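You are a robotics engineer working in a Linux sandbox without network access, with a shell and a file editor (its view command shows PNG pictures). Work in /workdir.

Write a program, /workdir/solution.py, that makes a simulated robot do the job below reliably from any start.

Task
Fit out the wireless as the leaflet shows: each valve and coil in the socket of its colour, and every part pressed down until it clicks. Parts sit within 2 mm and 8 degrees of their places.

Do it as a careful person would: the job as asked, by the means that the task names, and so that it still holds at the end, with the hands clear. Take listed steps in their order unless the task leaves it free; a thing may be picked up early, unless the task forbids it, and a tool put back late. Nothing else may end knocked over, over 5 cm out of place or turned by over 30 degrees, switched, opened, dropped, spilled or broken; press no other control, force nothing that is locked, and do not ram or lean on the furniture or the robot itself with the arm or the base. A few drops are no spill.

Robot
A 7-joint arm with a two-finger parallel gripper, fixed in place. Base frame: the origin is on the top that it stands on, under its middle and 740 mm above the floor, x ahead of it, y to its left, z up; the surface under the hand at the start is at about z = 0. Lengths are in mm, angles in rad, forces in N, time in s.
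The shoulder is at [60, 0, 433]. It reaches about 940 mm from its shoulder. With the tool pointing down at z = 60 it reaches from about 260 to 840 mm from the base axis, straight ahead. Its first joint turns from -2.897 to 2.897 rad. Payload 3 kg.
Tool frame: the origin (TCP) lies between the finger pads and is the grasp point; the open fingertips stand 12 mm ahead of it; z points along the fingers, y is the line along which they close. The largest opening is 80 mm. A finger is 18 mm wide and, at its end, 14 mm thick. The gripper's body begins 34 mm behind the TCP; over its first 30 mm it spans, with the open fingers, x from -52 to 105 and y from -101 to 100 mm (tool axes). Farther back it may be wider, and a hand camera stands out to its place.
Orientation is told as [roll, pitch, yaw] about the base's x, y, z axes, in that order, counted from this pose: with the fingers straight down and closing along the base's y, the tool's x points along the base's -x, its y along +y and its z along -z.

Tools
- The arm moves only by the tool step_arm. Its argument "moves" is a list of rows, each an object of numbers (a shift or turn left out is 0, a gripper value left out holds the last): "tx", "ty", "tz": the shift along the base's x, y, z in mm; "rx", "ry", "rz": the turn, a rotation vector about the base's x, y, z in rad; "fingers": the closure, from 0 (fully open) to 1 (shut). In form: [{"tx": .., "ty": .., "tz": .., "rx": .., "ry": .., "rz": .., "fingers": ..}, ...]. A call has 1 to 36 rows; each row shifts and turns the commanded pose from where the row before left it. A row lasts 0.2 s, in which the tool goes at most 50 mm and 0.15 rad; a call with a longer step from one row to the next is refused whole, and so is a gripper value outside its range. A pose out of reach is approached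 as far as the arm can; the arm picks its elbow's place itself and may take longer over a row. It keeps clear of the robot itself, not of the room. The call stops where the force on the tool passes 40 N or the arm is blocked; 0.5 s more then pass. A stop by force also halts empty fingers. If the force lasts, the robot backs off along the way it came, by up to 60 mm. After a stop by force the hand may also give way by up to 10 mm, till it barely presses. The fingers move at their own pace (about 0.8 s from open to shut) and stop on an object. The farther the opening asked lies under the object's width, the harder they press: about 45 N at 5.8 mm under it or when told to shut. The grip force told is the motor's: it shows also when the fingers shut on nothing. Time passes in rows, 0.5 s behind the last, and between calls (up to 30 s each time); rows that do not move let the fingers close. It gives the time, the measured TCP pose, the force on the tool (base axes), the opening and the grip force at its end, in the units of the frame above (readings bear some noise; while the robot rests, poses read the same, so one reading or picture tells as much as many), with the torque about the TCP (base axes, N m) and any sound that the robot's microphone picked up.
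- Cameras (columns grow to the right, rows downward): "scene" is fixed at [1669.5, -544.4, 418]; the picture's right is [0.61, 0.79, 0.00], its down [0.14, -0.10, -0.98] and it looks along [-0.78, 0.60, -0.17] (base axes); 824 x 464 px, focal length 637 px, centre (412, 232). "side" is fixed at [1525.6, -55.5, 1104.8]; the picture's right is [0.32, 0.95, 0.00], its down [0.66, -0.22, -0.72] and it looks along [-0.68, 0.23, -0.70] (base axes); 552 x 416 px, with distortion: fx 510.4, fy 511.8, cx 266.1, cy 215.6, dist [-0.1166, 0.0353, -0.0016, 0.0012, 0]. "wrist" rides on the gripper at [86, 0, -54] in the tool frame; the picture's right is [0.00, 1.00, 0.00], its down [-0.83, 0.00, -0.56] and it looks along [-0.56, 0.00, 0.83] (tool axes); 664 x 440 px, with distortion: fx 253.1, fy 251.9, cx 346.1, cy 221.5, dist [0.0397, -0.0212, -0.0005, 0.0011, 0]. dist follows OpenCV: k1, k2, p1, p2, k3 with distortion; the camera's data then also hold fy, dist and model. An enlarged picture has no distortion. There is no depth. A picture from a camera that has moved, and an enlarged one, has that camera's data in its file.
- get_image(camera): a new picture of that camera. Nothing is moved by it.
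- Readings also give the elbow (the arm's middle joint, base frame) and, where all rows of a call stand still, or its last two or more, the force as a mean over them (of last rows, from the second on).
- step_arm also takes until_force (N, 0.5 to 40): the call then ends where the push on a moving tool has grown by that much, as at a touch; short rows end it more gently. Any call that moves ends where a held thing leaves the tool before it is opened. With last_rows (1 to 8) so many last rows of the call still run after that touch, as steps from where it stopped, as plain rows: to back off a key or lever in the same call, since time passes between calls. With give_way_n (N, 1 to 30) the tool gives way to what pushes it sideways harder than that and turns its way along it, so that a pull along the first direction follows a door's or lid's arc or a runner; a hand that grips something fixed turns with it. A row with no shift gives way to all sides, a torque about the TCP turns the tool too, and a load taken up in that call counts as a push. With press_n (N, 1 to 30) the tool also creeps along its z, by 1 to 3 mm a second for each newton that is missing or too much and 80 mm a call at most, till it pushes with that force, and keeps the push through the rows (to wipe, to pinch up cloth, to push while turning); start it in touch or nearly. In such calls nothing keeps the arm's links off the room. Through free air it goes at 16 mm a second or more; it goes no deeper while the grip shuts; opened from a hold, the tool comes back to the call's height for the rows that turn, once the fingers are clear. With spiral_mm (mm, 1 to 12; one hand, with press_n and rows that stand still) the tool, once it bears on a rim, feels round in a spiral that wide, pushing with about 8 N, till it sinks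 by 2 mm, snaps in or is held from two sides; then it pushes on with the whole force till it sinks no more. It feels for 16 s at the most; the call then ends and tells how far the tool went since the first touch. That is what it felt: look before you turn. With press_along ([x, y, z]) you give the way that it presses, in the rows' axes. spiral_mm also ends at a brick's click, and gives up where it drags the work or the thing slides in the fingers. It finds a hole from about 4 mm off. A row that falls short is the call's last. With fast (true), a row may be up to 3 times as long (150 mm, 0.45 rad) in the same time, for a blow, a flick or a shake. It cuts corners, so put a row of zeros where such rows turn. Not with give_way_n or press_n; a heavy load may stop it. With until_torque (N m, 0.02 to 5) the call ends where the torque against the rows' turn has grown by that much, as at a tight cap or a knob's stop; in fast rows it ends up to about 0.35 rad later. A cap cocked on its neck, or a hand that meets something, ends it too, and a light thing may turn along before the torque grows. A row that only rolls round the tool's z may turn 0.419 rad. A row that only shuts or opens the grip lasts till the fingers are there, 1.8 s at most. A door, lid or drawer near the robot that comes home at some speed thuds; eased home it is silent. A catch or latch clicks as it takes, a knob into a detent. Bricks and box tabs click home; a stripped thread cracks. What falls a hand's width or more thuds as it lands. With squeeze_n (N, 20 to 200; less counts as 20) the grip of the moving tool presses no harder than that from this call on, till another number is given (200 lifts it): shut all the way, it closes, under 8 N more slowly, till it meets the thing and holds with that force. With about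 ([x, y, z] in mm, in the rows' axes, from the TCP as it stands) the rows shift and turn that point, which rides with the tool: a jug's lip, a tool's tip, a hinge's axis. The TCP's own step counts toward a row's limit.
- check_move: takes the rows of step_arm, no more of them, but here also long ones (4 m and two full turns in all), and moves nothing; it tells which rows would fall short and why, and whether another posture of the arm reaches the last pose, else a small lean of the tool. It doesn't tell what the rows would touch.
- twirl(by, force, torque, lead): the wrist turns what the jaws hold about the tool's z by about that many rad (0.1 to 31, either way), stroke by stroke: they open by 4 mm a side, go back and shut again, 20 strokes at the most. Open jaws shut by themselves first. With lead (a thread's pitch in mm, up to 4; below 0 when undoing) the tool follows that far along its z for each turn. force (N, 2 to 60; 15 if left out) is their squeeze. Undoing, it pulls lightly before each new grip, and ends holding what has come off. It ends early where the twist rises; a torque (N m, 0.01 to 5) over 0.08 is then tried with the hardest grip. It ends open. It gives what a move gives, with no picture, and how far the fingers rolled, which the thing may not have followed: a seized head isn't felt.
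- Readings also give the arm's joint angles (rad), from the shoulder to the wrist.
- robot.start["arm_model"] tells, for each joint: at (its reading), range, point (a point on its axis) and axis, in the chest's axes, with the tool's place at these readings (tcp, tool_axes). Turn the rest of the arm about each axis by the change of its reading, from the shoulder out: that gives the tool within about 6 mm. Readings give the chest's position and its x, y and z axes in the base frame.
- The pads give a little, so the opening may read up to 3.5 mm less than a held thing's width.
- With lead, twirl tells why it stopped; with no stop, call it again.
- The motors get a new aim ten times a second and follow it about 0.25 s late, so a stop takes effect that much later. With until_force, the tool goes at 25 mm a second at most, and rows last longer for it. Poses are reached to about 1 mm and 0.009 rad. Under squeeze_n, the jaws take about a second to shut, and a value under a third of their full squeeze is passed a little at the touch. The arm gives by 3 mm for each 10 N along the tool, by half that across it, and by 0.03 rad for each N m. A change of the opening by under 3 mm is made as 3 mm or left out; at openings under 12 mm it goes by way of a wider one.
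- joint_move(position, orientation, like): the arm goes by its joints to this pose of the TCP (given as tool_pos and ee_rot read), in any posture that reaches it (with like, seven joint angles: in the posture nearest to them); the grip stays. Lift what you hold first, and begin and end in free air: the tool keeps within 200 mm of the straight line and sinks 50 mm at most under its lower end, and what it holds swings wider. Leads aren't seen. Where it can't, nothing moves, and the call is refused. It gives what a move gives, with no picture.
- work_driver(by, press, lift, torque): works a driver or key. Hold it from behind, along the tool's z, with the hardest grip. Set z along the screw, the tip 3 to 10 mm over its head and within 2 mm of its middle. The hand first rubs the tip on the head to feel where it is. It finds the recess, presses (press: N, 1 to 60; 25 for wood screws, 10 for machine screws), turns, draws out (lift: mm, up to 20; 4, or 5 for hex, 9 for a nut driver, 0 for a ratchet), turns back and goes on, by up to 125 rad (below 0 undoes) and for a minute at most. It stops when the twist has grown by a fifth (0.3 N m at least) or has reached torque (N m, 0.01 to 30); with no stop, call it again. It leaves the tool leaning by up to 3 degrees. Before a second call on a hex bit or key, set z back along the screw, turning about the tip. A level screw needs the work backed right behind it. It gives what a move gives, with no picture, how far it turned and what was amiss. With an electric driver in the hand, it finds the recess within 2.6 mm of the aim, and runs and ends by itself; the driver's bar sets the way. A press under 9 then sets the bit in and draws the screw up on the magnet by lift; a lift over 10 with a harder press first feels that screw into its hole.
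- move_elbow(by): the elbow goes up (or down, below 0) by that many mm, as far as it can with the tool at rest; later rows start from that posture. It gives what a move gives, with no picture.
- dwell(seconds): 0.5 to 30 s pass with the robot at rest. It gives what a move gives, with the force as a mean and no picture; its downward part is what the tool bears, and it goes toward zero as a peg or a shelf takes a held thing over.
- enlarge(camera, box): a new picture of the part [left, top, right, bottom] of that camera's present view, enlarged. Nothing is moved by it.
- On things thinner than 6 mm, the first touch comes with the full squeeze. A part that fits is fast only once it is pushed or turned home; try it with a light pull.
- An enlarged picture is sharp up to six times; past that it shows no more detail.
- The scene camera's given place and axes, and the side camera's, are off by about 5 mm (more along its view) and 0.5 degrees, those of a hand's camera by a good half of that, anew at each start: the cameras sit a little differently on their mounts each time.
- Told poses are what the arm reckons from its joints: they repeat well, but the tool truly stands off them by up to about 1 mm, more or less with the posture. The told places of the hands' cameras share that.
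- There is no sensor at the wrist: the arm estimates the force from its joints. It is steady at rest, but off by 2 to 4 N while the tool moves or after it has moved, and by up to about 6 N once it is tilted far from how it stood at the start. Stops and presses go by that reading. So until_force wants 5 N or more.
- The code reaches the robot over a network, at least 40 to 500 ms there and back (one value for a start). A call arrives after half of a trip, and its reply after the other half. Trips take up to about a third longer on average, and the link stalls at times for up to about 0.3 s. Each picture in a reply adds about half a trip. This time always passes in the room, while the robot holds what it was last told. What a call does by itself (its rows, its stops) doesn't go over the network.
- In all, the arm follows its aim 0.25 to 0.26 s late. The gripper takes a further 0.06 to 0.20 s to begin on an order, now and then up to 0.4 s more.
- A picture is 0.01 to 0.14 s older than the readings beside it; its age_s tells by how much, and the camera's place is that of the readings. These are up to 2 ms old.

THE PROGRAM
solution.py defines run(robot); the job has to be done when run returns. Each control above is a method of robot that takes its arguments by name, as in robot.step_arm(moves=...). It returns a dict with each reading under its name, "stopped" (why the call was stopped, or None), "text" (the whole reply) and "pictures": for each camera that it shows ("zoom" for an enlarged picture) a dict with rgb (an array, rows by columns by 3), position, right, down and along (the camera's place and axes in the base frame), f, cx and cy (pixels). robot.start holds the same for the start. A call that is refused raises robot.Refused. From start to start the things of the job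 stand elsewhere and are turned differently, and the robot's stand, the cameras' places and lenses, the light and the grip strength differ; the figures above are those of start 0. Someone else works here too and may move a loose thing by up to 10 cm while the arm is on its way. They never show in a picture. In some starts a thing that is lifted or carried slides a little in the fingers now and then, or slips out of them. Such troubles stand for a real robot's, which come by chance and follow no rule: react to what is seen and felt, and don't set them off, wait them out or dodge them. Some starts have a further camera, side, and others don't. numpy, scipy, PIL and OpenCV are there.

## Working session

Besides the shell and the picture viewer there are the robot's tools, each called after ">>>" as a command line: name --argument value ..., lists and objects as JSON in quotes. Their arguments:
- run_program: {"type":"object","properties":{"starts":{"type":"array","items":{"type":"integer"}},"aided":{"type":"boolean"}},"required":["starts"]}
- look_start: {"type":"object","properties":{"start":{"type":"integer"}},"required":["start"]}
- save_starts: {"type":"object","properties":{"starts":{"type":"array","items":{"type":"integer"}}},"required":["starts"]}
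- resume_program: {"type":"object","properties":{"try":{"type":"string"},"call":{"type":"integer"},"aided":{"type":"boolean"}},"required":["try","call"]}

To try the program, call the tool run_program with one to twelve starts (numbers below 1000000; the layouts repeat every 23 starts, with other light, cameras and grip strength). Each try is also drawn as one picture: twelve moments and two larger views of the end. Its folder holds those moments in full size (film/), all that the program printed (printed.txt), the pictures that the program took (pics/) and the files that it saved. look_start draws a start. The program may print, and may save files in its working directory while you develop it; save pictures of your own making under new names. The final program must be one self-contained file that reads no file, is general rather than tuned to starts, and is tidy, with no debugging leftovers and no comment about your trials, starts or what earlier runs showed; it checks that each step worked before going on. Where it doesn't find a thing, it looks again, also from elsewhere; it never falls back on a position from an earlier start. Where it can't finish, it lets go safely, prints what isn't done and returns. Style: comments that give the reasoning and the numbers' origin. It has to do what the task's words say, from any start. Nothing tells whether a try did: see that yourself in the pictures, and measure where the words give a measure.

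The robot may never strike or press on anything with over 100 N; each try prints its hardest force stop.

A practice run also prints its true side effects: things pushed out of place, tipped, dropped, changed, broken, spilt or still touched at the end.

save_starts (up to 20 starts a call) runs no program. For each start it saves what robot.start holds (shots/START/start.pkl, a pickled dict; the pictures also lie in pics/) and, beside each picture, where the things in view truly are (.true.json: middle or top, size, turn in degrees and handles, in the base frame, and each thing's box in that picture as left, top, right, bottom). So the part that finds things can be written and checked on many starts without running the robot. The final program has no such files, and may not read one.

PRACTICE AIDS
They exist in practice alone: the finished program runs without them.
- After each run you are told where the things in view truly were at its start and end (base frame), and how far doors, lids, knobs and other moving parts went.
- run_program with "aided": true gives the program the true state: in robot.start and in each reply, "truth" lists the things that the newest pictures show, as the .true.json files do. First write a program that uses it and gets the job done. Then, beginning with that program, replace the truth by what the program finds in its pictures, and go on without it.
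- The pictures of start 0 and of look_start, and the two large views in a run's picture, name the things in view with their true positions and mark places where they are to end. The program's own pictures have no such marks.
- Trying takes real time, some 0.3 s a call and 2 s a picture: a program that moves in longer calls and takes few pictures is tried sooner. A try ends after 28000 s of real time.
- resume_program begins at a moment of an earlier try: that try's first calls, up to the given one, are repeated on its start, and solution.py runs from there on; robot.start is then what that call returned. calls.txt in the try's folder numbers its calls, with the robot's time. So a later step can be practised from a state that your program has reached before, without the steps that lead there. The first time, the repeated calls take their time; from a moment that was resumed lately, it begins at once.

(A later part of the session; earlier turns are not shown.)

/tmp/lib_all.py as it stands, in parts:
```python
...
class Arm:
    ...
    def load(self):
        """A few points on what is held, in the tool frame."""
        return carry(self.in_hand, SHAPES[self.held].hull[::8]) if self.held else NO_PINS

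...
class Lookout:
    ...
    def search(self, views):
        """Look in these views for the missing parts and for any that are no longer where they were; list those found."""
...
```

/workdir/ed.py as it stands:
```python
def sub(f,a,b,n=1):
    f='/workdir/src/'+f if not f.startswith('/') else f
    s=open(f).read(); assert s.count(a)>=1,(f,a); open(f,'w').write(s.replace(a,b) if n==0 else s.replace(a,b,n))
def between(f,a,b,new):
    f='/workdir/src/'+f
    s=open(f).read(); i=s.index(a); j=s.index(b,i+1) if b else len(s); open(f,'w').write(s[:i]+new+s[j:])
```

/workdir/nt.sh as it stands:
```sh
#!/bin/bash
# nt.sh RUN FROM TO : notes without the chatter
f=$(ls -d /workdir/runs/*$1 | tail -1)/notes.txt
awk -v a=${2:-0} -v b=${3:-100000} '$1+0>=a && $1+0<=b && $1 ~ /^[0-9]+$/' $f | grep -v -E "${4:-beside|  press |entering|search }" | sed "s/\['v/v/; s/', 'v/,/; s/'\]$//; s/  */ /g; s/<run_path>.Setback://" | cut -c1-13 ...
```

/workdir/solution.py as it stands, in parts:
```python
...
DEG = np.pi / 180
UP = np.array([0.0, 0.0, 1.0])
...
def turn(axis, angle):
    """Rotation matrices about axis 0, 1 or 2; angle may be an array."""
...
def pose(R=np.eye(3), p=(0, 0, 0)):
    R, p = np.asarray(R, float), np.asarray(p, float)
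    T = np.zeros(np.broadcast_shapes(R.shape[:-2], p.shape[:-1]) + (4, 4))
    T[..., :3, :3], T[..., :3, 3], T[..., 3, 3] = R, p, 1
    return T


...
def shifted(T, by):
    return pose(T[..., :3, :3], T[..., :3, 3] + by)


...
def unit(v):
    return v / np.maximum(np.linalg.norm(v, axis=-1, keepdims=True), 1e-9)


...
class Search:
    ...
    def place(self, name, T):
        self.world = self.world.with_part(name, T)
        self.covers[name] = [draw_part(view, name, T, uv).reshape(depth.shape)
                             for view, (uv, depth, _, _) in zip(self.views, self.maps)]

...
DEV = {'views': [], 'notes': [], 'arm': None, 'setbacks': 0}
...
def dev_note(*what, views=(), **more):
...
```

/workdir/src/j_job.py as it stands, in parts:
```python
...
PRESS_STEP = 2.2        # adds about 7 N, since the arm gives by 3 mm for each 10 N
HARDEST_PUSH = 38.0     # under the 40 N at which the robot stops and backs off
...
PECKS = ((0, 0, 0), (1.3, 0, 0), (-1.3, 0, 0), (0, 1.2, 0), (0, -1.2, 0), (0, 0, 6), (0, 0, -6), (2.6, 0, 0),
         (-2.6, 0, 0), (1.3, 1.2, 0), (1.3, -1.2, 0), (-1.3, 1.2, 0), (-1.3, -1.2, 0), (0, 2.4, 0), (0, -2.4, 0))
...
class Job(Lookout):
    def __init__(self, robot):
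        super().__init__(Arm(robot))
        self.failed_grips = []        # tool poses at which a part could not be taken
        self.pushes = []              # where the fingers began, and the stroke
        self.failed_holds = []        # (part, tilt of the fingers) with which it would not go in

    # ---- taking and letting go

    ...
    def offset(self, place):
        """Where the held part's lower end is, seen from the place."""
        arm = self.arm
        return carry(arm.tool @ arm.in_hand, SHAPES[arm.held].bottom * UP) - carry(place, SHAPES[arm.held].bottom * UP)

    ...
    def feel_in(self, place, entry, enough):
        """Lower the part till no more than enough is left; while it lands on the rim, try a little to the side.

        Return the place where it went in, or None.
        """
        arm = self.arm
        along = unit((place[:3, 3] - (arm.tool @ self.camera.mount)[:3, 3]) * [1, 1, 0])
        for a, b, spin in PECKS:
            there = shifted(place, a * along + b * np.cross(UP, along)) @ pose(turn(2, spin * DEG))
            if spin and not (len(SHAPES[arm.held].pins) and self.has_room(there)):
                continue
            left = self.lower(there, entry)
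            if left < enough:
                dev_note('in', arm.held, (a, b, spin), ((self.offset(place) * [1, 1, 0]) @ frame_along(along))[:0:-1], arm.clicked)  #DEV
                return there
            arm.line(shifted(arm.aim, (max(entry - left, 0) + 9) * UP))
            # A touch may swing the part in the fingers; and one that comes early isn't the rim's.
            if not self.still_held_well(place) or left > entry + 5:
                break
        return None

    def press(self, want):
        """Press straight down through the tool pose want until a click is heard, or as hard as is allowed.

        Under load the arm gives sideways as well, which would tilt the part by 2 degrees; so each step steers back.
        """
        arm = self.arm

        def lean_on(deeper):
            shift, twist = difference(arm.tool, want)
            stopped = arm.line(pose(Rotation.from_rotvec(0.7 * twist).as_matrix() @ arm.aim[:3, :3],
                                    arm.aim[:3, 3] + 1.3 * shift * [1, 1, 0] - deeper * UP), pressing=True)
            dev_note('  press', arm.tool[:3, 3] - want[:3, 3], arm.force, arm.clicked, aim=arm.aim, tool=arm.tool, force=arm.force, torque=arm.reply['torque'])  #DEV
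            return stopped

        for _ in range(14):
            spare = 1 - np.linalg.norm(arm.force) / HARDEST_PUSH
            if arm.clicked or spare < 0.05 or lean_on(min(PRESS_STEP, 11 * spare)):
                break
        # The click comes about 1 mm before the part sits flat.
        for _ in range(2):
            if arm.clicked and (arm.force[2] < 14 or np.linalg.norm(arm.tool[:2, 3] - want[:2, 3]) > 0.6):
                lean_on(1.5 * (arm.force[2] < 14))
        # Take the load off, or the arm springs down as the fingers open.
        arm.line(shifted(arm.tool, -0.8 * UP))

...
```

```bash
cd /workdir && cat src/h_plan.py
```

```text
# --------------------------------------------------------------------------
# Planning: how to hold a part, and where to set it down on the way
# --------------------------------------------------------------------------

TURNS = 36              # grips are tried every 10 degrees round a part's axis
PLAY = 6.0              # the open fingers leave at least this much room round the part, both sides together
LEAST_GAP = 1.5         # the errors of the camera and the arm together stay under this
APPROACH = 45.0
WRIST_EYE = (86, 0, -54)
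REGRIP = 6.0            # the cost of setting a part down and taking it again


def wary_gap(world, tools, points, spared=None):
    """Like World.gap, but a part that is about to roll away counts as 7 mm nearer, unless it is the spared one."""
    gap = world.gap(tools, points, within=15.0)
    for name, T in world.parts.items():
        if name != spared and world.precarious(name):
            near = np.linalg.norm(tools[:, :3, 3] - T[:3, 3], axis=1) < 260
            gap[near] = np.minimum(gap[near], SHAPES[name].distance(carry(inv(T) @ tools[near], points)).min(1) - 7)
    return gap


def hand_gap(world, tools, opening, spared=None):
    """How near the hand comes to anything at the tool poses; the body counts as 2 mm bigger than it is."""
    gap = wary_gap(world, tools, finger_points(opening), spared)
    for points in (HAND_COARSE, HAND_FINE[HAND_FINE[:, 2] > -103]):
        for free in np.array_split(np.flatnonzero(gap > LEAST_GAP), len(gap) // 1000 + 1):
            gap[free] = np.minimum(gap[free], wary_gap(world, tools[free], points, spared) - 2)
    return gap


def hand_costs(world, tools, openings, near=None):
    """The cost of coming to each tool pose and leaving it, both along the fingers and straight up; and the posture."""
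    gap = np.zeros(len(tools))
    for opening in np.unique(openings):
        some = np.flatnonzero(openings == opening)
        gap[some] = hand_gap(world, tools[some], opening)
        points = np.concatenate([finger_points(opening), HAND_COARSE[HAND_COARSE[:, 2] > -103]])
        for back, up in ((15, 0), (30, 0), (APPROACH, 0), (0, 15), (0, 35)):
            some = some[gap[some] > LEAST_GAP]
            away = shifted(tools[some], up * UP - back * tools[some, :3, 2])
            gap[some] = np.minimum(gap[some], wary_gap(world, away, points))
    costs, q = np.full(len(tools), np.inf), np.zeros((len(tools), 7))
    free = gap > LEAST_GAP
    costs[free], q[free] = reach(world, tools[free], near)
    for away in (tools @ pose(p=-APPROACH * UP), shifted(tools, 35 * UP)):
        some = np.flatnonzero(np.isfinite(costs))
        if len(some):
            costs[some[np.isnan(follow(q[some], away[some], 6)).any(1)]] = np.inf
    return costs + 8 * np.exp(-gap.clip(0) / 2.5), q


class Grips:
    """The ways to hold a part, as tool poses in its frame: one row for each kind, one column for each turn.

    A kind is a height on the part's axis, a tilt of the fingers from that axis (above 0 the camera
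    goes toward the pins), and how far ahead of the TCP the axis passes between the pads.
    """

    def __init__(self, name):
        shape = SHAPES[name]
        tilts = np.union1d(np.arange(-130, 131, 10), (25, 35, 45, 55))
        height, tilt, ahead = grid(shape.grips, tilts, (2, 5, 8)).T
        kinds = pose(turn(1, -tilt * DEG) @ FINGERS_DOWN, height[:, None] * UP) @ pose(p=-ahead[:, None] * UP)
        tools = pose(turn(2, np.arange(TURNS) * 2 * np.pi / TURNS)) @ kinds[:, None]
        width = np.array([shape.width(h) for h in height])
        fits = np.ones(tools.shape[:2], bool)
        for k, T in enumerate(tools if shape.bars else tools[:, :1]):
            fits[k] &= shape.distance(carry(T, finger_points(width[k] + 1))).min(1) > -0.4
            if fits[k].any():
                fits[k] &= shape.distance(carry(T, HAND_FINE[HAND_FINE[:, 2] > -103])).min(1) > 3
                fits[k] &= shape.distance(carry(T @ pose(p=(0, 0, -15)), finger_points(width[k] + PLAY))).min(1) > 1
        if shape.bars:
            # The mast is square, and among the wires it can be taken only across their plane.
            quarter, rest = np.divmod(np.arange(TURNS), TURNS // 4)
            fits &= (height[:, None] < 20) | (rest == 0) & ((height[:, None] < 40) | (quarter % 2 == 0))
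        fits &= shape.distance(carry(tools, WRIST_EYE)) > 25       # the camera shows nothing that is very near
        keep = fits.any(1)
        self.tools, self.width, self.tilt = tools[keep], width[keep], tilt[keep]
        # A grip is the safer the more of the pads bears and the nearer it is to the part's middle.
        firm = np.interp(ahead, (2, 5, 8), (0, 0.4, 2.5)) + np.abs(height - shape.middle[2]) / 40
        self.cost = np.where(fits, firm[:, None], np.inf)[keep]
        self.seating = np.interp(tilt, *shape.seating, left=np.inf, right=np.inf)[keep] + 3 * (ahead[keep] > 7)

    def costs(self, world, T, wanted=True, near=None):
        """The cost of each wanted grip on the part at the pose T."""
        tools = T @ self.tools
        wanted = wanted & np.isfinite(self.cost) & (tools[..., 2, 2] < 0.05)
        costs = np.full(self.cost.shape, np.inf)
        openings = np.broadcast_to(self.width[:, None] + PLAY, costs.shape)
        costs[wanted] = hand_costs(world, tools[wanted], openings[wanted], near)[0]
        return costs


@functools.cache
def grips_of(name):
    return Grips(name)


def symmetric_turns(name):
    """The turns about its axis that leave a part fit for its socket."""
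    count = len(SHAPES[name].pins) or TURNS
    return pose(turn(2, np.arange(count) * 2 * np.pi / count))


def seat_costs(world, name):
    """For each grip, the cost of seating the part with it, turned whichever way is best."""
    grips = grips_of(name)
    costs = grips.costs(world.without(name), world.seat(name), np.isfinite(grips.seating)[:, None])
    costs += grips.seating[:, None]
    count = len(symmetric_turns(name))
    return np.tile(costs.reshape(len(costs), count, -1).min(1), count)


def free_spots(world, name):
    """A few places on the table in front of the rack that are clear and in easy reach."""
    spots = carry(world.board, grid(spaced(-400, 400, 25), spaced(-310, -235, 25), [0]))
    room = world.without(name).distance(spots + 45 * UP, floor=False, within=130.0)
    cost = (130 - room) / 15 + np.abs(np.linalg.norm(spots, axis=1) - 520) / 60
    cost[room < SHAPES[name].reach + 25] = np.inf
    chosen = []
    while len(chosen) < 3 and np.isfinite(cost.min()):
        chosen.append(spots[cost.argmin()])
        cost[np.linalg.norm(spots - chosen[-1], axis=1) < 120] = np.inf
    return chosen


def stands(world, name):
    """Where the part can be stood upright: pins go into a free hole of the rack, the others stand on the table."""
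    if not len(SHAPES[name].pins):
        return [pose(p=spot) for spot in free_spots(world, name)]
    holes = [world.board @ pose(p=(x, y, RACK_TOP)) for x, y in RACK_HOLES]
    others = world.without(name)
    body = SHAPES[name].hull[SHAPES[name].hull[:, 2] > 6]
    holes = [T for T in holes if others.gap(T, body) > 5]
    return sorted(holes, key=lambda T: abs(np.linalg.norm(T[:2, 3]) - 500))[:4]


def beds(world, name):
    """Poses in which the part lies on a free spot: a row for each spot and direction, a column for each roll."""
    shape = SHAPES[name]
    # The aerial lies flat, on its base and on its mast's tip, which is 12 mm thinner and 115 mm farther on.
    droop, rolls = (np.arctan2(12, 115), np.array([70, 90, 110, 250, 270, 290])) if shape.bars else (0, np.arange(0, 360, 10))
    lying = turn(2, np.arange(0, 360, 30) * DEG)[:, None] @ turn(1, np.pi / 2 + droop) @ turn(2, rolls * DEG)
    lying = pose(lying) @ pose(p=-shape.middle)
    lying = shifted(lying, -carry(lying, shape.hull)[..., 2].min(-1)[..., None] * UP)
    return [row for spot in free_spots(world, name)[:2] for row in shifted(lying, spot)]


def onward_costs(world, name, seat):
    """For each grip, what it will cost to get the part seated from there, given the seat's costs."""
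    grips = grips_of(name)
    upright = np.full(seat.shape, np.inf)
    for T in stands(world, name)[:2]:
        every_third = np.arange(TURNS) % 3 == 0
        upright = np.minimum(upright, grips.costs(world.without(name), T, every_third).min(1, keepdims=True))
    # Standing in the rack, a part is set down blind unless the camera has its pins in view.
    blind = 3.0 * ~np.isfinite(grips.seating)[:, None]
    return np.minimum(seat, np.minimum(upright + blind + REGRIP, 2.5 * REGRIP) + min(seat.min(), 10))


def any_spin(name, costs):
    """The costs to expect while it isn't known how the pins are turned."""
    return np.broadcast_to(costs.mean(1, keepdims=True), costs.shape) if SHAPES[name].hides_spin else costs


def lifts_free(world, name):
    """Whether the part can go straight up without lifting another one."""
    others = world.without(name)
    return others.gap(shifted(world.parts[name], np.array([8, 16, 25, 40])[:, None] * UP), SHAPES[name].hull).min() > -2.5


def best_grip(world, name, onward=0.0):
    """The cheapest grip on a loose part as (cost, tool pose in the part's frame, width)."""
    grips = grips_of(name)
    T = world.parts[name]
    lean = np.arccos(np.clip(-(T @ grips.tools)[..., 2, 2], -1, 1))
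    least, total = grips.cost + onward + 0.5 * lean, np.full(lean.shape, np.inf)
    # The likeliest grips are tried first, and the others only while they could still be better.
    levels = np.sort(least[np.isfinite(least) & (lean < np.pi / 2)])[::500].tolist() + [np.inf]
    for low, high in zip(levels, levels[1:]):
        if low < total.min() - 1:
            total = np.minimum(total, least + grips.costs(world.without(name), T, (least >= low) & (least < high)))
    k = np.unravel_index(total.argmin(), total.shape)
    return total[k], grips.tools[k], grips.width[k[0]]


def can_take(world, name):
    return lifts_free(world, name) and np.isfinite(best_grip(world, name)[0])


def placing_costs(world, name, in_hand, width, places, near=None):
    """The cost of bringing the held part down to each of the places and letting go, and the postures."""
    tools = places @ inv(in_hand)
    costs, q = np.full(len(places), np.inf), np.zeros((len(places), 7))
    some = tools[:, 2, 2] < 0.1
    costs[some], q[some] = hand_costs(world, tools[some], np.full(some.sum(), width + PLAY), near)
    return costs, q


def best_parking(world, name, in_hand, width, onward, spin_known, shun):
    """Where to set the held part down so that the next grip is a good one, as (pose, posture), or None.

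    The place has to be well away from the points in shun.
    """
    grips, options = grips_of(name), []
    spins = pose(turn(2, np.arange(TURNS) * 2 * np.pi / TURNS))

    def allowed(T):
        return all(np.linalg.norm(T[:2, 3] - point[:2]) > 150 for point in shun)

    for T in filter(allowed, stands(world, name)):
        costs, q = placing_costs(world, name, in_hand, width, T @ spins)
        costs[world.gap(shifted(T @ spins, 15 * UP), SHAPES[name].hull) < 3] = np.inf
        if np.isfinite(costs).any():
            # The hand's room round a standing part doesn't depend on how that is turned: one table serves all spins.
            table = np.full(grips.cost.shape, np.inf)
            kinds = np.isfinite(grips.seating)
            table[kinds] = hand_costs(world, (T @ grips.tools[kinds]).reshape(-1, 4, 4),
                                      np.repeat(grips.width[kinds] + PLAY, TURNS))[0].reshape(-1, TURNS)
            ahead = grips.cost + (onward if spin_known else any_spin(name, onward))
            # The spin may change by a step while the part is let go and taken again.
            ahead = ahead if SHAPES[name].bars else ndimage.maximum_filter1d(ahead, 3, axis=1, mode='wrap')
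            costs += [(np.roll(table, -k, 1) + ahead).min() for k in range(TURNS)]
            options.append((costs.min(), T @ spins[costs.argmin()], q[costs.argmin()]))
    if min([option[0] for option in options] + [np.inf]) > REGRIP:
        for row in beds(world, name):
            costs, q = placing_costs(world, name, in_hand, width, row)
            costs += 0.2 * (row[:, 2, 3] - row[:, 2, 3].min())        # what is let go aslant has yet to fall flat
            k = costs.argmin()
            if np.isfinite(costs[k]) and allowed(row[k]):
                again = best_grip(world.with_part(name, row[k]), name, any_spin(name, onward))[0]
                options.append((costs[k] + min(again, 40), row[k], q[k]))
    return cheapest(options)


def push_at(world, name, target, way, length):
    """The best way for shut fingers to come down behind this point of the part and push it so far along.

    It is given as (cost, tool pose at the start, posture, the stroke).
    """
    shape, T, others = SHAPES[name], world.parts[name], world.without(name)
    quarter, sideways, forward, height = grid(range(4), range(-45, 46, 15), range(-40, 41, 20), (4, 10)).T
    tools = pose(turn(2, np.arctan2(way[1], way[0])) @ turn(0, sideways * DEG) @ turn(1, forward * DEG)
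                 @ turn(2, quarter * np.pi / 2) @ FINGERS_DOWN, target) @ pose(p=(0, 0, -6))
    lowest = carry(T, shape.hull)[:, 2].min() + height
    tools = shifted(tools, (lowest - carry(tools, finger_points(0))[..., 2].min(1))[:, None] * UP)
    # Start as near behind the part as the hand can come down without touching it.
    behind = shifted(tools[:, None], -spaced(11, 110, 3)[:, None] * way)
    clear = shape.distance(carry(inv(T) @ behind, finger_points(0)[::2])).min(-1) > 5
    tools = behind[np.arange(len(tools)), clear.argmax(1)][clear.any(1)]
    gap = np.min([hand_gap(world, shifted(tools, up * UP), 0, name) for up in (0, 15, 35)], 0)
    for step in spaced(10, length + 6, 15):
        some = gap > LEAST_GAP
        gap[some] = np.minimum(gap[some], hand_gap(others, shifted(tools[some], step * way), 0))
    tools, gap = tools[gap > LEAST_GAP], gap[gap > LEAST_GAP]
    costs, q = reach(others, tools)
    some = np.isfinite(costs)
    if not some.any():
        return (np.inf,)
    last = follow(q[some], shifted(tools[some], length * way))
    costs[some] += np.where(np.isnan(last).any(1), np.inf, awkwardness(np.nan_to_num(last)))
    costs += 8 * np.exp(-gap / 2.5) + 2 * (1 + tools[:, 2, 2])
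    k = costs.argmin()
    return costs[k], tools[k], q[k], (length + 6) * way


def cheapest(options):
    """What follows the cost in the cheapest of the options, or None if none is possible."""
    best = min(options, key=lambda option: option[0], default=(np.inf,))
    return best[1:] if np.isfinite(best[0]) else None


def best_push(world, name, movable=()):
    """A push that slides the part straight to where it can be taken, or None.  The movable parts may go along."""
    shape, T, track = SHAPES[name], world.parts[name], world.without(name, *movable)
    level = T[:3, 2] * [1, 1, 0]
    rolls = np.linalg.norm(level) > 0.5 and not shape.bars
    ways = [world.board[:3, :3] @ unit(np.array(way, float)) for way in [(1, 0, 0), (0, 1, 0), (1, 1, 0), (1, -1, 0)]]
    ways = ways[:2] + [unit(level)] if rolls else ways
    options = []
    for way in ways + [-way for way in ways]:
        lengths = spaced(10, 280, 10)
        path = shifted(T, lengths[:, None] * way)
        table, board = world.edge_distances(carry(path, shape.middle))
        free = (track.gap(path, shape.hull, floor=False) > -3) & (table < max(table[0] + 1, -80))
        # What rolls over the board's edge would run away.
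        if board[0] > 0 or rolls and abs(way @ level) < 0.9:
            free &= board * np.sign(board[0]) > min(abs(board[0]) - 1, 40)
        free = np.minimum.accumulate(free)
        length = next((length for length, there in list(zip(lengths[free], path[free]))[1::2]
                       if can_take(track.with_part(name, there), name)), None)
        if length is not None:
            length = min(length + 20, lengths[free][-1])
            ends = carry(T, np.outer([shape.bottom, shape.top], UP))
            rear = (ends @ way).argmin()
            target = (ends[rear] + ends.mean(0)) / 2 if abs(way @ level) > 0.5 else ends.mean(0)
            cost, *push = push_at(world, name, target, way, length)
            # A part rolls off when pushed from the side, and a valve swerves when pushed on its dome.
            cost += length / 60 + 4 * np.linalg.norm(np.cross(way, level)) + 1.5 * (rear and name.endswith('valve'))
            options.append((cost, *push))
    return cheapest(options)


def nudge(world, name, tried):
    """For a part that no straight push frees: a short push that turns one end toward more room, or None.

    Pushes like the ones tried before, given as (where the fingers began, the stroke), are put last.
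    """
    shape, T, others = SHAPES[name], world.parts[name], world.without(name)
    hull = carry(T, shape.hull)

    def room(point):
        """The hand needs about 70 mm from all that is as high as the case, and the arm 450 mm from its base."""
        return (others.distance(np.r_[point[:2], PANEL_TOP - 5], floor=False, within=70.0)
                + 0.4 * min(np.linalg.norm(point[:2]), 450))

    spots = [z * UP for z in (8, shape.middle[2], shape.top - 8)] + [(x, 0, CROSS) for x in (-40, 40) if shape.bars]
    hopes = []
    for target, way in itertools.product(carry(T, spots), from_above(np.arange(0, 360, 22.5) * DEG, np.pi / 2)):
        away, lengths = np.linalg.norm(hull - target, axis=1), spaced(10, 50, 10)
        free = others.gap(pose(p=lengths[:, None] * way), hull[away < away.min() + 15], floor=False) > -3
        length = lengths[np.minimum.accumulate(free)].max(initial=0)
        if length >= 20 and world.edge_distances(target + length * way)[0] < -60:
            hopes.append((room(target + length * way) - room(target), target, way, length))
    options = []
    for gain, target, way, length in sorted(hopes, key=lambda hope: -hope[0]):
        cost, *push = push_at(world, name, target, way, length)
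        if push:
            again = sum(np.linalg.norm(push[0][:3, 3] - start) < 30 and unit(stroke) @ way > 0.8 for start, stroke in tried)
            options.append((cost - gain / 4 + 10 * again, *push))
        if len(options) > 11:
            break
    return cheapest(options)


def way_to_free(world, name, loose, tried):
    """What to do about a part that can't be taken: (a part to take away, None) or (a part to push, the push)."""
    middles = {n: carry(world.parts[n], SHAPES[n].middle) for n in list(loose) + [name]}
    apart = {n: np.linalg.norm(middles[n] - middles[name]) for n in loose if n != name}
    near = sorted((n for n in apart if apart[n] < 220), key=apart.get)
    handy = [n for n in near if can_take(world, n)]
    for other in handy:
        if can_take(world.without(other), name):
            return other, None
    if handy and can_take(world.without(*handy), name):
        return handy[0], None
    push = best_push(world, name)
    if push:
        return name, push
    for other in handy:
        if best_push(world.without(other), name):
            return other, None
    for other in [name] + [n for n in near if n not in handy]:
        push = best_push(world, other, [n for n in loose if n != other])
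        if push:
            return other, push
    hemming = [n for n in handy if apart[n] < 130]
    push = None if hemming else nudge(world, name, tried)
    if push:
        return name, push
    if handy:
        return handy[0], None
    raise Setback(f'no way to take the {name}')
```

```bash
cd /workdir; cat ed.py; cat xdrop.py
```

```text
def sub(f,a,b,n=1):
    f='/workdir/src/'+f if not f.startswith('/') else f
    s=open(f).read(); assert s.count(a)>=1,(f,a); open(f,'w').write(s.replace(a,b) if n==0 else s.replace(a,b,n))
def between(f,a,b,new):
    f='/workdir/src/'+f
    s=open(f).read(); i=s.index(a); j=s.index(b,i+1) if b else len(s); open(f,'w').write(s[:i]+new+s[j:])

DEV_MAX_SETBACKS = 30
DEV.update(lost=set(), drops=0, rng=np.random.default_rng(int(time.time() * 1000) % 2 ** 31), pending=None)
KEY = {'grey valve': 'grey radio', 'gold valve': 'gold radio', 'red valve': 'red radio', 'can': 'screening can', 'aerial': 'frame aerial', 'knob': 'tuning knob', 'green coil': 'green tuning', 'blue coil': 'blue tuning'}
_glide = Arm.glide


def _drop_glide(self, rows):
    if not self.held or len(rows) < 5 or DEV['drops'] >= 9 or DEV['rng'].random() > 0.5:
        return _glide(self, rows)
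    DEV['drops'] += 1
    k = int(DEV['rng'].integers(0, len(rows) - 3))
    first = max(0, k - 25)
    if first:
        _glide(self, rows[:first + 1])
    some = rows[first:k + 4]
    moves = [as_row(*difference(A, B)) for A, B in zip(some, some[1:])]
    moves[k - first]['fingers'] = float(max(0, 1 - (self.opening + 7) / 80))
    name, B = self.held, inv(DEV['job'].world.board)
    T = B @ rows[k + 2] @ self.in_hand
    v = carry(B @ rows[k + 3] @ self.in_hand, SHAPES[name].middle) - carry(T, SHAPES[name].middle)
    self.note(self.robot.step_arm(moves=moves))
    self.aim = self.tool if self.reply['stopped'] else some[-1]
    self.fingers(FULL_OPENING * 0 + self.opening + 3)
    self.robot.dwell(seconds=6)
    truth = self.robot.enlarge(camera='wrist', box=[100, 100, 200, 200]).get('truth') or []
    end = [t for t in truth if KEY[name] in t['name']]
    where = carry(B, np.array(end[0]['centre'])) if end else np.full(3, np.nan)
    dev_note('## DROP', name, 'at', carry(T, SHAPES[name].middle).round(), 'axis', T[:3, 2].round(1), 'v', (v * 5).round(), '->', where.round(), end[0].get('tilt') if end else None)
    self.grip_width = 99
    self.check_hold()
    dev_note('## still held', self.opening)
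    raise Setback('dev: caught again')


Arm.glide = _drop_glide
_view = dev_view


def dev_view(view, arm, reply):
    _view(view, arm, reply)
    for t in reply.get('truth') or []:
        for name, key in KEY.items():
            if key in t['name'] and t['centre'][2] < -100 and name not in DEV['lost']:
                DEV['lost'].add(name); dev_note('## LOST', name)


Lookout.missing = property(lambda self: [n for n in SEARCH_ORDER if n not in self.world.parts and n != self.arm.held and n not in DEV['lost']])
Job.waiting = property(lambda self: [n for step in STEPS for n in step if n not in self.seated and n not in DEV['lost']])
```

```bash
cd /workdir && ls pics | head -40; ls start0/pics; ls runs/020_start22; cat runs/020_start22/*.txt | grep -v "^[0-9]" | head -5; ls shots/0 shots/0/pics 2>/dev/null | head; python - <<'E'
import json,glob
f=sorted(glob.glob('shots/0/pics/*.true.json'))[0]
for t in (json.load(open(f)) if isinstance(json.load(open(f)),list) else json.load(open(f)).get('things',[])): print({k:v for k,v in t.items() if k!='box'})
E
```

```text
a.png
b.png
m_scene0.png
m_scene1.png
m_side0.png
m_side1.png
s0.png
s10.png
000_scene.json
000_scene.png
000_side.json
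000_side.png
000_wrist.json
000_wrist.png
calls.txt
film
film.png
log.pkl
notes.txt
pics
printed.txt
solution.py
Setback: the can is not where it was
Setback: the blue coil left the fingers
All parts are seated and have clicked.
seated 8 setbacks 2 sim 883 real 1300 cpu 178 views 141
shots/0:
pics
start.pkl

shots/0/pics:
000_scene.json
000_scene.png
000_scene.true.json
000_side.json
000_side.png
{'name': 'grey radio valve', 'centre': [391.0, 155.0, 26.0], 'size': [32.0, 32.0, 79.0], 'yaw': 103.0, 'tilt': 90, 'foot_top_z': [7.0, 45.0]}
{'name': 'gold radio valve', 'centre': [776.0, 208.0, 29.0], 'size': [38.0, 38.0, 93.0], 'yaw': 114.0, 'tilt': 91, 'foot_top_z': [6.0, 52.0]}
{'name': 'red radio valve', 'centre': [692.0, 210.0, 29.0], 'size': [38.0, 38.0, 93.0], 'yaw': -178.0, 'tilt': 90, 'foot_top_z': [8.0, 50.0]}
{'name': 'green tuning coil', 'centre': [587.0, 58.0, 19.0], 'size': [38.0, 38.0, 69.0], 'yaw': 79.0, 'tilt': 90, 'foot_top_z': [-8.0, 46.0]}
{'name': 'blue tuning coil', 'centre': [313.0, 158.0, 29.0], 'size': [38.0, 38.0, 81.0], 'yaw': 79.0, 'tilt': 90, 'foot_top_z': [9.0, 49.0]}
{'name': 'frame aerial', 'centre': [725.0, 290.0, 86.0], 'size': [90.0, 32.0, 146.0], 'yaw': 0.0, 'tilt': 0, 'foot_top_z': [13.0, 159.0]}
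{'name': 'screening can', 'centre': [263.0, 282.0, 36.0], 'size': [51.0, 51.0, 93.0], 'yaw': 33.0, 'tilt': 90, 'foot_top_z': [4.0, 68.0]}
{'name': 'tuning knob', 'centre': [264.0, 362.0, 24.0], 'size': [54.0, 54.0, 27.0], 'yaw': -116.0, 'tilt': 0, 'foot_top_z': [10.0, 37.0]}
{'name': 'beige work board', 'centre': [480.0, 310.0, 12.0], 'size': [620.0, 330.0, 24.0], 'yaw': 0.0, 'tilt': 0, 'foot_top_z': [0.0, 24.0]}
```

View /workdir/start0/pics/000_side.png

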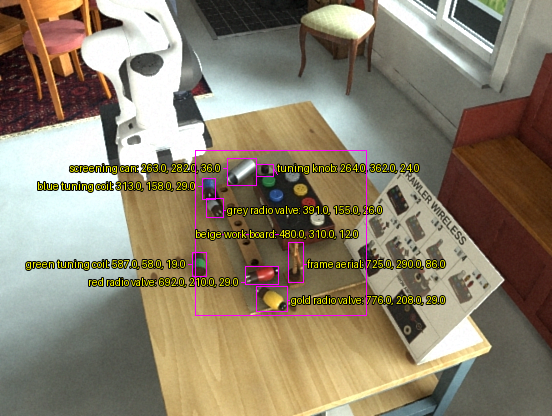

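```bash
cd /workdir && ls runs/00[1-5]*/pics | head -60; ls *.png 2>/dev/null
```

```text
runs/003_start0/pics:
000_scene.json
000_scene.png
000_side.json
000_side.png
000_wrist.json
000_wrist.png
001_zoom.json
001_zoom.png
002_zoom.json
002_zoom.png
003_zoom.json
003_zoom.png
004_zoom.json
004_zoom.png
005_zoom.json
005_zoom.png
006_zoom.json
006_zoom.png
007_zoom.json
007_zoom.png
008_zoom.json
008_zoom.png

runs/004_start0/pics:
000_scene.json
000_scene.png
000_side.json
000_side.png
000_wrist.json
000_wrist.png
004_zoom.json
004_zoom.png
005_wrist.json
005_wrist.png
007_zoom.json
007_zoom.png
009_zoom.json
009_zoom.png
012_zoom.json
012_zoom.png
014_zoom.json
014_zoom.png
016_zoom.json
016_zoom.png
019_zoom.json
019_zoom.png
021_zoom.json
021_zoom.png
025_zoom.json
025_zoom.png
027_zoom.json
027_zoom.png
029_zoom.json
029_zoom.png
032_zoom.json
032_zoom.png
034_zoom.json
034_zoom.png
036_zoom.json
```

```bash
cd /workdir && python - <<'E'
import glob,cv2,numpy as np
fs=sorted(glob.glob('runs/003_start0/pics/*zoom.png'))+sorted(glob.glob('runs/004_start0/pics/*zoom.png'))[:16]
ims=[cv2.putText(cv2.resize(cv2.imread(f),(240,160)),f[5:8]+f[-13:-9],(2,14),0,0.5,(0,0,255),1) for f in fs]
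while len(ims)%6: ims.append(ims[0]*0)
cv2.imwrite('pics/a.png',np.vstack([np.hstack(ims[i:i+6]) for i in range(0,len(ims),6)]))
E
```

```text
(no output)
```

View /workdir/pics/a.png

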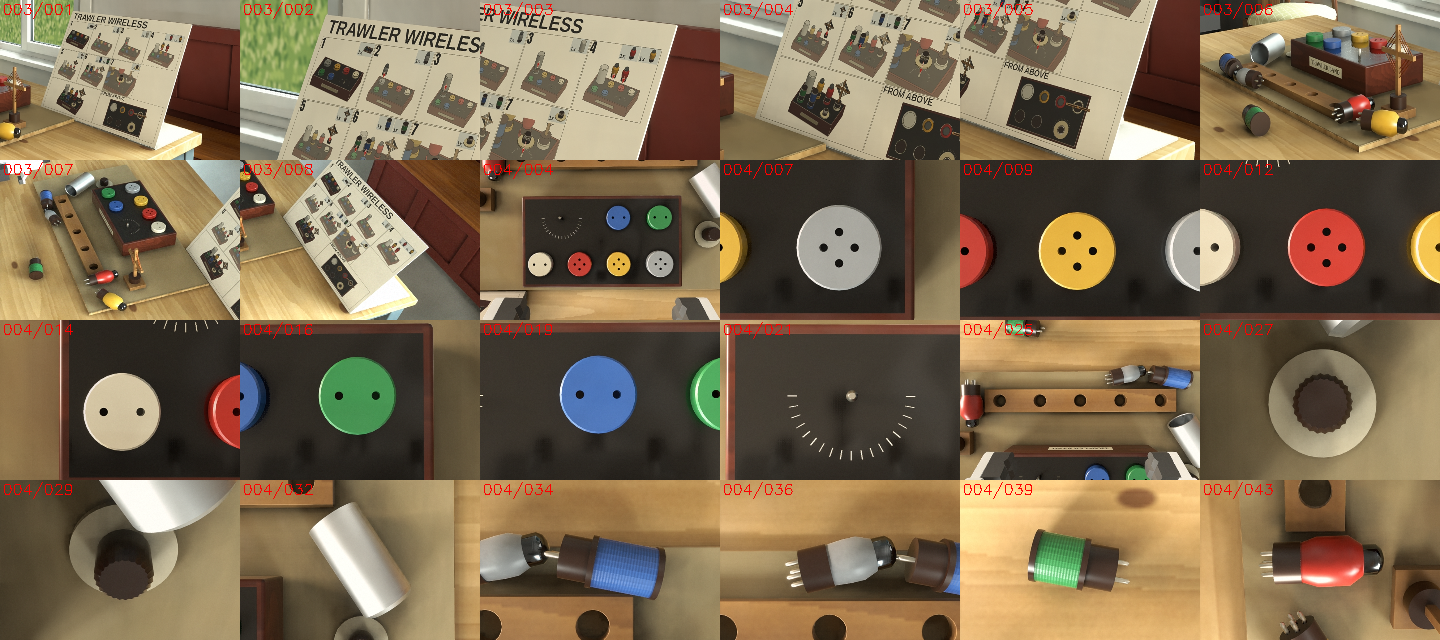

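```bash
cd /workdir && cp -r src src_020 && python - <<'E'
from ed import *
between('j_job.py',"        for _ in range(14):\n            spare","        # Take the load off",'''        hardest = 12.0
        for _ in range(14):
            spare = 1 - np.linalg.norm(arm.force) / HARDEST_PUSH
            if arm.clicked or spare < 0.05 or lean_on(min(PRESS_STEP, 11 * spare)):
                break
            hardest = max(hardest, arm.force[2])
        # The click may come 1.5 mm before the part sits flat, so the push goes on till it is harder than it has been.
        for _ in range(4 * arm.clicked):
            more = arm.force[2] < hardest + 3 and np.linalg.norm(arm.force) < HARDEST_PUSH - 7
            if not more and np.linalg.norm(arm.tool[:2, 3] - want[:2, 3]) < 0.6 or lean_on(1.5 * more):
                break
''')
sub('j_job.py',"""        self.failed_holds = []        # (part, tilt of the fingers) with which it would not go in
""","""        self.failed_holds = []        # (part, tilt of the fingers) with which it would not go in
        self.misses = [np.zeros(2)]   # by how much holes were off their sighted places, in the terms of PECKS
""")
between('j_job.py',"        along = unit((place[:3, 3] - (arm.tool @ self.camera.mount)","            if spin and not",'''        along = unit((place[:3, 3] - (arm.tool @ self.camera.mount)[:3, 3]) * [1, 1, 0])
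        axes = np.stack([along, np.cross(UP, along)])
        for *step, spin in PECKS:
            # What is left of the camera's error is much the same for all parts.
            there = shifted(place, (step + np.mean(self.misses, 0)) @ axes) @ pose(turn(2, spin * DEG))
''')
between('j_job.py',"                dev_note('in', arm.held","                return there",'''                dev_note('in', arm.held, step, spin, np.mean(self.misses, 0), axes @ self.offset(place), arm.clicked)  #DEV
                self.misses.append(axes @ self.offset(place))
''')
E
awk 'length>120 && !/#DEV/ {print FILENAME": "FNR": "length}' src/*.py; python -m pyflakes solution.py 2>&1 | head
```

```text
src/e_camera.py: 166: 122
src/f_fit.py: 140: 123
src/g_find.py: 212: 132
src/h_plan.py: 145: 126
src/h_plan.py: 172: 122
src/h_plan.py: 332: 124
src/i_look.py: 80: 127
src/i_look.py: 131: 122
src/i_look.py: 144: 121
src/i_look.py: 181: 125
src/i_look.py: 189: 123
src/i_look.py: 282: 121
src/j_job.py: 118: 123
python3.13: No module named pyflakes
```

```bash
cd /workdir && ./nt.sh 020_start19 22 32; echo; ./nt.sh 020_start15 222 232; echo; ./nt.sh 019_start18 28 38; echo; ./nt.sh 020_start15 274 290; grep -h "before can" runs/019*/notes.txt runs/020*/notes.txt
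```

```text
22 t176 == next grey valve [] 
23 t196 inspect grey valve 1.90 32.26 0.60 0.28 v25,26
24 t196 spin grey valve 0 28.02 all 0 56.35 
27 t196 grip grey valve 11.73 h39 a70 t90 32.00 
28 t210 !! SETBACK  a move was stopped (None) 
29 t212 == next grey valve [] 
30 t224 inspect grey valve 1.82 32.36 0.62 0.27 v27,28
31 t224 spin grey valve 0 29.90 all 0 86.27 

222 t793 == next green coil [] 
223 t807 inspect green coil 1.93 41.80 0.57 0.32 v128,129
224 t807 spin green coil 0 3.40 all 0 22.39 
225 t807 push green coil [-177.5 43.5 26.37] [ 0. -36. 0.] 
226 t812 escape None [ 1.37 0.31 0.53 2.39 -0.41 1.22 1.4 ] [-0.22 0.95 1.01 2.82 -2.22 0.69 -1.92] 
227 t814 swing None [ 1.33 0.13 0.55 2.41 -0.33 1.31 1.27] [-0.22 0.95 1.01 2.82 -2.22 0.69 -1.92] 
228 t822 refused [-0.41 0.49 1.54 2.79 -1.38 0.53 -1.77] [-0.58 0.64 1.43 2.85 -1.63 0.44 -2.37] [135.7 359.8 212.9] [156.57 331.0
229 t822 !! SETBACK  a move was refused (it found no way there; nothing moved) 
230 t824 == next green coil [] 
231 t834 inspect green coil 2.02 41.86 0.58 0.12 v130,131
232 t834 spin green coil 1 7.10 all 0 24.76 

29 t124 pressed grey valve False [0.48 0.27 3.9 ] [ 0. -1.2 8. ] 
34 t144 stopped stopped in row 1: the force on the tool passed its limit at 40 N (the readings are from after the stop); the comma
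38 t149 check grey valve 0.67 0.49 12.12 [ 0.34 -0.01 -0.18] v17

274 t982 held green coil 0.58 True 0.84 h39 a35 t30 v150,151
275 t982 seat costs 0.26 
276 t986 spin green coil 0 21.05 all 0 46.17 
277 t986 held green coil 0.60 True 0.79 h39 a35 t30 v152,153
278 t986 sight 0.59 [-0.22 -0. 0.06] v154
280 t994 stopped stopped in row 1: the force on the tool passed its limit at 40 N (the readings are from after the stop); the comm
281 t994 touched [ 0.28 -0.59 11.56] [ 0.5 0.9 -0.1] 
282 t995 spin green coil 0 24.79 all 0 72.36 
283 t995 held green coil 0.61 True 1.16 h39 a35 t31 v155,156
285 t999 touched [-0.03 -0.01 0.37] [ 0.3 1.2 -3.1] 
286 t999 in green coil (1.3, 0, 0) [ 1.33 -0.01] True 
289 t1002 pressed green coil True [-0.03 0.08 0.36] [ 0.8 2.9 -0.3] 
290 t1004 check green coil 0.63 2.26 8.09 [-0.21 -0.04 0.24] v157
50 t224 before can 71.00 0.62 2.55 37.00 [1.07 0.13 0.67] 1.49 ['v22']
65 t274 before can 57.00 0.59 2.32 34.24 [-0.12 -1.11  0.19] 1.18 ['v39']
15 t95 before can 71.00 0.53 2.13 33.65 [0.42 0.92 0.03] 1.01 ['v13']
66 t254 before can 71.00 0.42 2.90 36.85 [ 0.52 -1.46 -5.23] 5.45 ['v36']
71 t280 before can 71.00 0.53 2.13 34.93 [0.24 0.36 0.42] 0.60 ['v39']
48 t171 before can 71.00 0.46 2.55 38.33 [ 2.2  -1.35 -0.55] 2.64 ['v23']
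44 t174 before can 71.00 0.53 2.33 37.55 [ 0.6  -1.07 -0.24] 1.41 ['v20']
79 t337 before can 57.00 0.49 2.31 33.97 [ 0.02 -1.27  0.19] 1.29 ['v51']
78 t346 before can 71.00 0.49 2.37 37.71 [ 0.46 -0.78  0.46] 1.02 ['v45']
67 t384 before can 57.00 0.57 2.73 33.78 [0.25 0.78 0.17] 0.91 ['v46']
67 t286 before can 71.00 0.44 1.58 37.30 [ 0.8  -1.55 -0.35] 2.07 ['v43']
80 t332 before can 71.00 0.44 2.76 34.83 [ 0.57 -0.19 -4.88] 4.91 ['v47']
88 t352 before can 71.00 0.65 2.15 35.20 [-1.53 -0.2   0.5 ] 1.67 ['v50']
64 t356 before can 71.00 0.61 2.55 36.86 [-0.52  0.18 -0.46] 0.85 ['v41']
100 t482 before can 71.00 0.55 1.35 35.14 [1.66 0.25 1.32] 2.13 ['v57']
```

```bash
cd /workdir && sed -n 22,42p runs/019_start18/notes.txt | cut -c1-260; echo; python - <<'E'
import glob,re,collections
for f in sorted(glob.glob('runs/01[6-9]*/notes.txt')+glob.glob('runs/02*/notes.txt')):
    peak=0; out=[]
    for l in open(f):
        m=re.search(r' press \[.*?\] \[(.*?)\] (\w+)',l)
        if m: peak=max(peak,float(m.group(1).split()[2]))
        m=re.search(r'pressed (.*?) (True|False)',l)
        if m: out.append('%s:%.0f%s'%(m.group(1)[:3],peak,'' if m.group(2)=='True' else '!')); peak=0
    print(f[5:-10],' '.join(out))
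E
```

```text
21 t116   spin grey valve -2 26.62 all -2 62.44 
22 t116 held grey valve 0.55 True 1.41 h39 a50 t60 ['v14', 'v15']
23 t116 sight 0.59 [ 0.25 -0.77  0.23] ['v16']
24 t120   entering [-0.07  0.27 13.88] [0.07 0.13 0.2 ] 
25 t122   touched [0.52 0.45 3.87] [  1.9   0.9 -10.2] 
26 t122 in grey valve (0, 0, 0) [-0.37  0.58] False 
27 t123   press [-0.18  0.05  3.88] [ 3.5 -0.9 -3.6] False 
28 t124   press [-0.08  0.05  3.88] [ 0.7 -0.6  4.1] False 
29 t124 pressed grey valve False [0.48 0.27 3.9 ] [ 0.  -1.2  8. ] 
30 t141   press [ 0.5  0.4 -0.2] [-1.1  0.2  3.4] False 
31 t142   press [ 0.7  0.5 -0.3] [0.2 0.9 9.3] False 
32 t142   press [ 0.6  0.2 -0.5] [-0.1  1.7 15.4] False 
33 t143   press [ 0.5  0.3 -2.6] [ 1.   1.2 15. ] False 
34 t144   stopped stopped in row 1: the force on the tool passed its limit at 40 N (the readings are from after the stop); the commanded pose is now the measured one lean_on press 
35 t144   press [-0.1 -0.5 -3.6] [-0.6  0.3 -3.1] True 
36 t145   press [ 0.2  0.4 -4. ] [-3.   0.4  0. ] True 
37 t146   press [ 0.8  0.2 -4.2] [-2.4  0.1  5.5] True 
38 t149 check grey valve 0.67 0.49 12.12 [ 0.34 -0.01 -0.18] ['v17']
39 t149 == next can [] 
40 t161 inspect can 2.04 75.46 0.59 1.08 ['v18', 'v19']
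41 t161   beside green coil 2.43 27.55 0.64 0.32 ['v18', 'v19']

017_start12 gre:16 can:24 gol:19 red:17 aer:5 gre:22 blu:20
017_start5 gre:17 can:17 gol:18 red:23 aer:17 gre:20 blu:23 kno:23
017_start6 gre:22 can:17 gol:20 red:15 aer:20 gre:19 blu:21 kno:6
018_start12 gre:18 can:18 gol:19 red:19
018_start13 gre:18 can:20
018_start14 gre:5! can:19
019_start11 gre:5! can:22 gol:24 red:20 aer:18 gre:6 blu:21 kno:24 kno:20
019_start15 
019_start16 gre:17 can:18 gol:14 red:18 aer:4 gre:18 blu:21 kno:24
019_start17 gre:18 can:20 gol:18 red:19 aer:21 gre:6 blu:18 kno:18
019_start18 gre:4! can:19 gol:16 red:16 aer:20 gre:22 blu:21 kno:17
019_start8 gre:15
020_start15 gre:14 can:9 gol:17 red:19 aer:16 gre:8 blu:15 kno:23
020_start19 gre:19 can:23 gol:21 red:22 aer:15 gre:20 blu:23 kno:6
020_start20 gre:18 can:22 gol:15 red:15 aer:25 gre:18 blu:19 kno:20
020_start21 gre:16 can:28 gol:17 red:18 aer:5 gre:5 blu:16 kno:17
020_start22 gre:17 can:24 gol:20 red:18 aer:17 gre:18 blu:14 kno:18
020_start8 gre:20 can:27 gol:16 red:18 aer:6 gre:8 blu:28 kno:21
```

```bash
cd /workdir && cat show.py; grep -n "can" runs/019_start16/notes.txt | head -8 | cut -c1-150;  grep -n "can" runs/020_start22/notes.txt | head -9 | cut -c1-150
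```

```text
import sys
from data import *
def log(run):
    d=sorted(glob.glob(f'/workdir/runs/*{run}'))[-1] if not run.startswith('runs') else run
    L=pickle.load(open(d+'/log.pkl','rb'))
    for v in L['views']: v['rgb']=cv2.imdecode(v['rgb'],1)
    L['views']=[mkview(v) for v in L['views']]
    c=[n for n in L['notes'] if 'white' in n][0]; L.update(case=c['case'],white=c['white'],corr=c['correction'])
    for v in L['views']: v.camera=v.told@L['corr']
    return L
MARKS={'case':CASE_MARKS,'rack':RACK_MARKS}
if __name__=='__main__':
    L=log(sys.argv[1]); ims=[]; lab=[]
    for a in sys.argv[2].split(','):
        if a[0]=='v': ims.append(L['views'][int(a[1:])].rgb.astype(np.uint8)); lab.append(a); continue
        n=L['notes'][int(a)]
        for k in n['views'][-4:]:
            items=[(MARKS.get(s,s),T) for s,T in n.get('items',[])]
            ims.append(draw(L['views'][k],items,World(L['case'],{a:b for a,b in n['parts'].items() if a not in dict(n.get('items',[]))}))); lab.append('v%d '%k+n['line'][:90])
    n=min(len(ims),2 if len(ims)<=4 else 3)
    mont(ims,'pics/a.png',n,float(sys.argv[3]) if len(sys.argv)>3 else 1 if n<3 else .8,lab)
6:5 t33 search can 2.56 84.29 0.55 ['v7', 'v8']
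12:11 t72   beside can 2.36 68.52 0.61 2.53 ['v9', 'v10']
13:12 t86 inspect can 2.18 73.46 0.61 1.25 ['v11', 'v12']
15:14 t86 grip can 3.82 h48 a80 t90 51.00 
16:15 t95 before can 71.00 0.53 2.13 33.65 [0.42 0.92 0.03] 1.01 ['v13']
19:18 t102 held can 0.45 False 2.35 h48 a79 t90 ['v14', 'v15']
21:20 t102 park can [ 119.94 -298.06   25.5 ] [0.5  0.87 0.  ] 
22:21 t112 held can 0.45 False 0.84 h48 a79 t90 ['v16', 'v17']
6:5 t30 search can 2.29 113.62 0.55 ['v7', 'v8']
20:19 t132 inspect can 2.22 71.36 0.57 0.39 ['v17', 'v18']
29:28 t182   beside can 2.14 44.38 0.65 1.52 ['v25', 'v26']
73:72 t295 == next can [] 
74:73 t309 inspect can 2.16 69.43 0.58 2.26 ['v43', 'v44']
80:79 t320 grip can 1.11 h73 a50 t90 51.00 
81:80 t332 before can 71.00 0.44 2.76 34.83 [ 0.57 -0.19 -4.88] 4.91 ['v47']
82:81 t332 !! SETBACK <run_path>.Setback: the can is not where it was 
83:82 t334 == next can [] 
```

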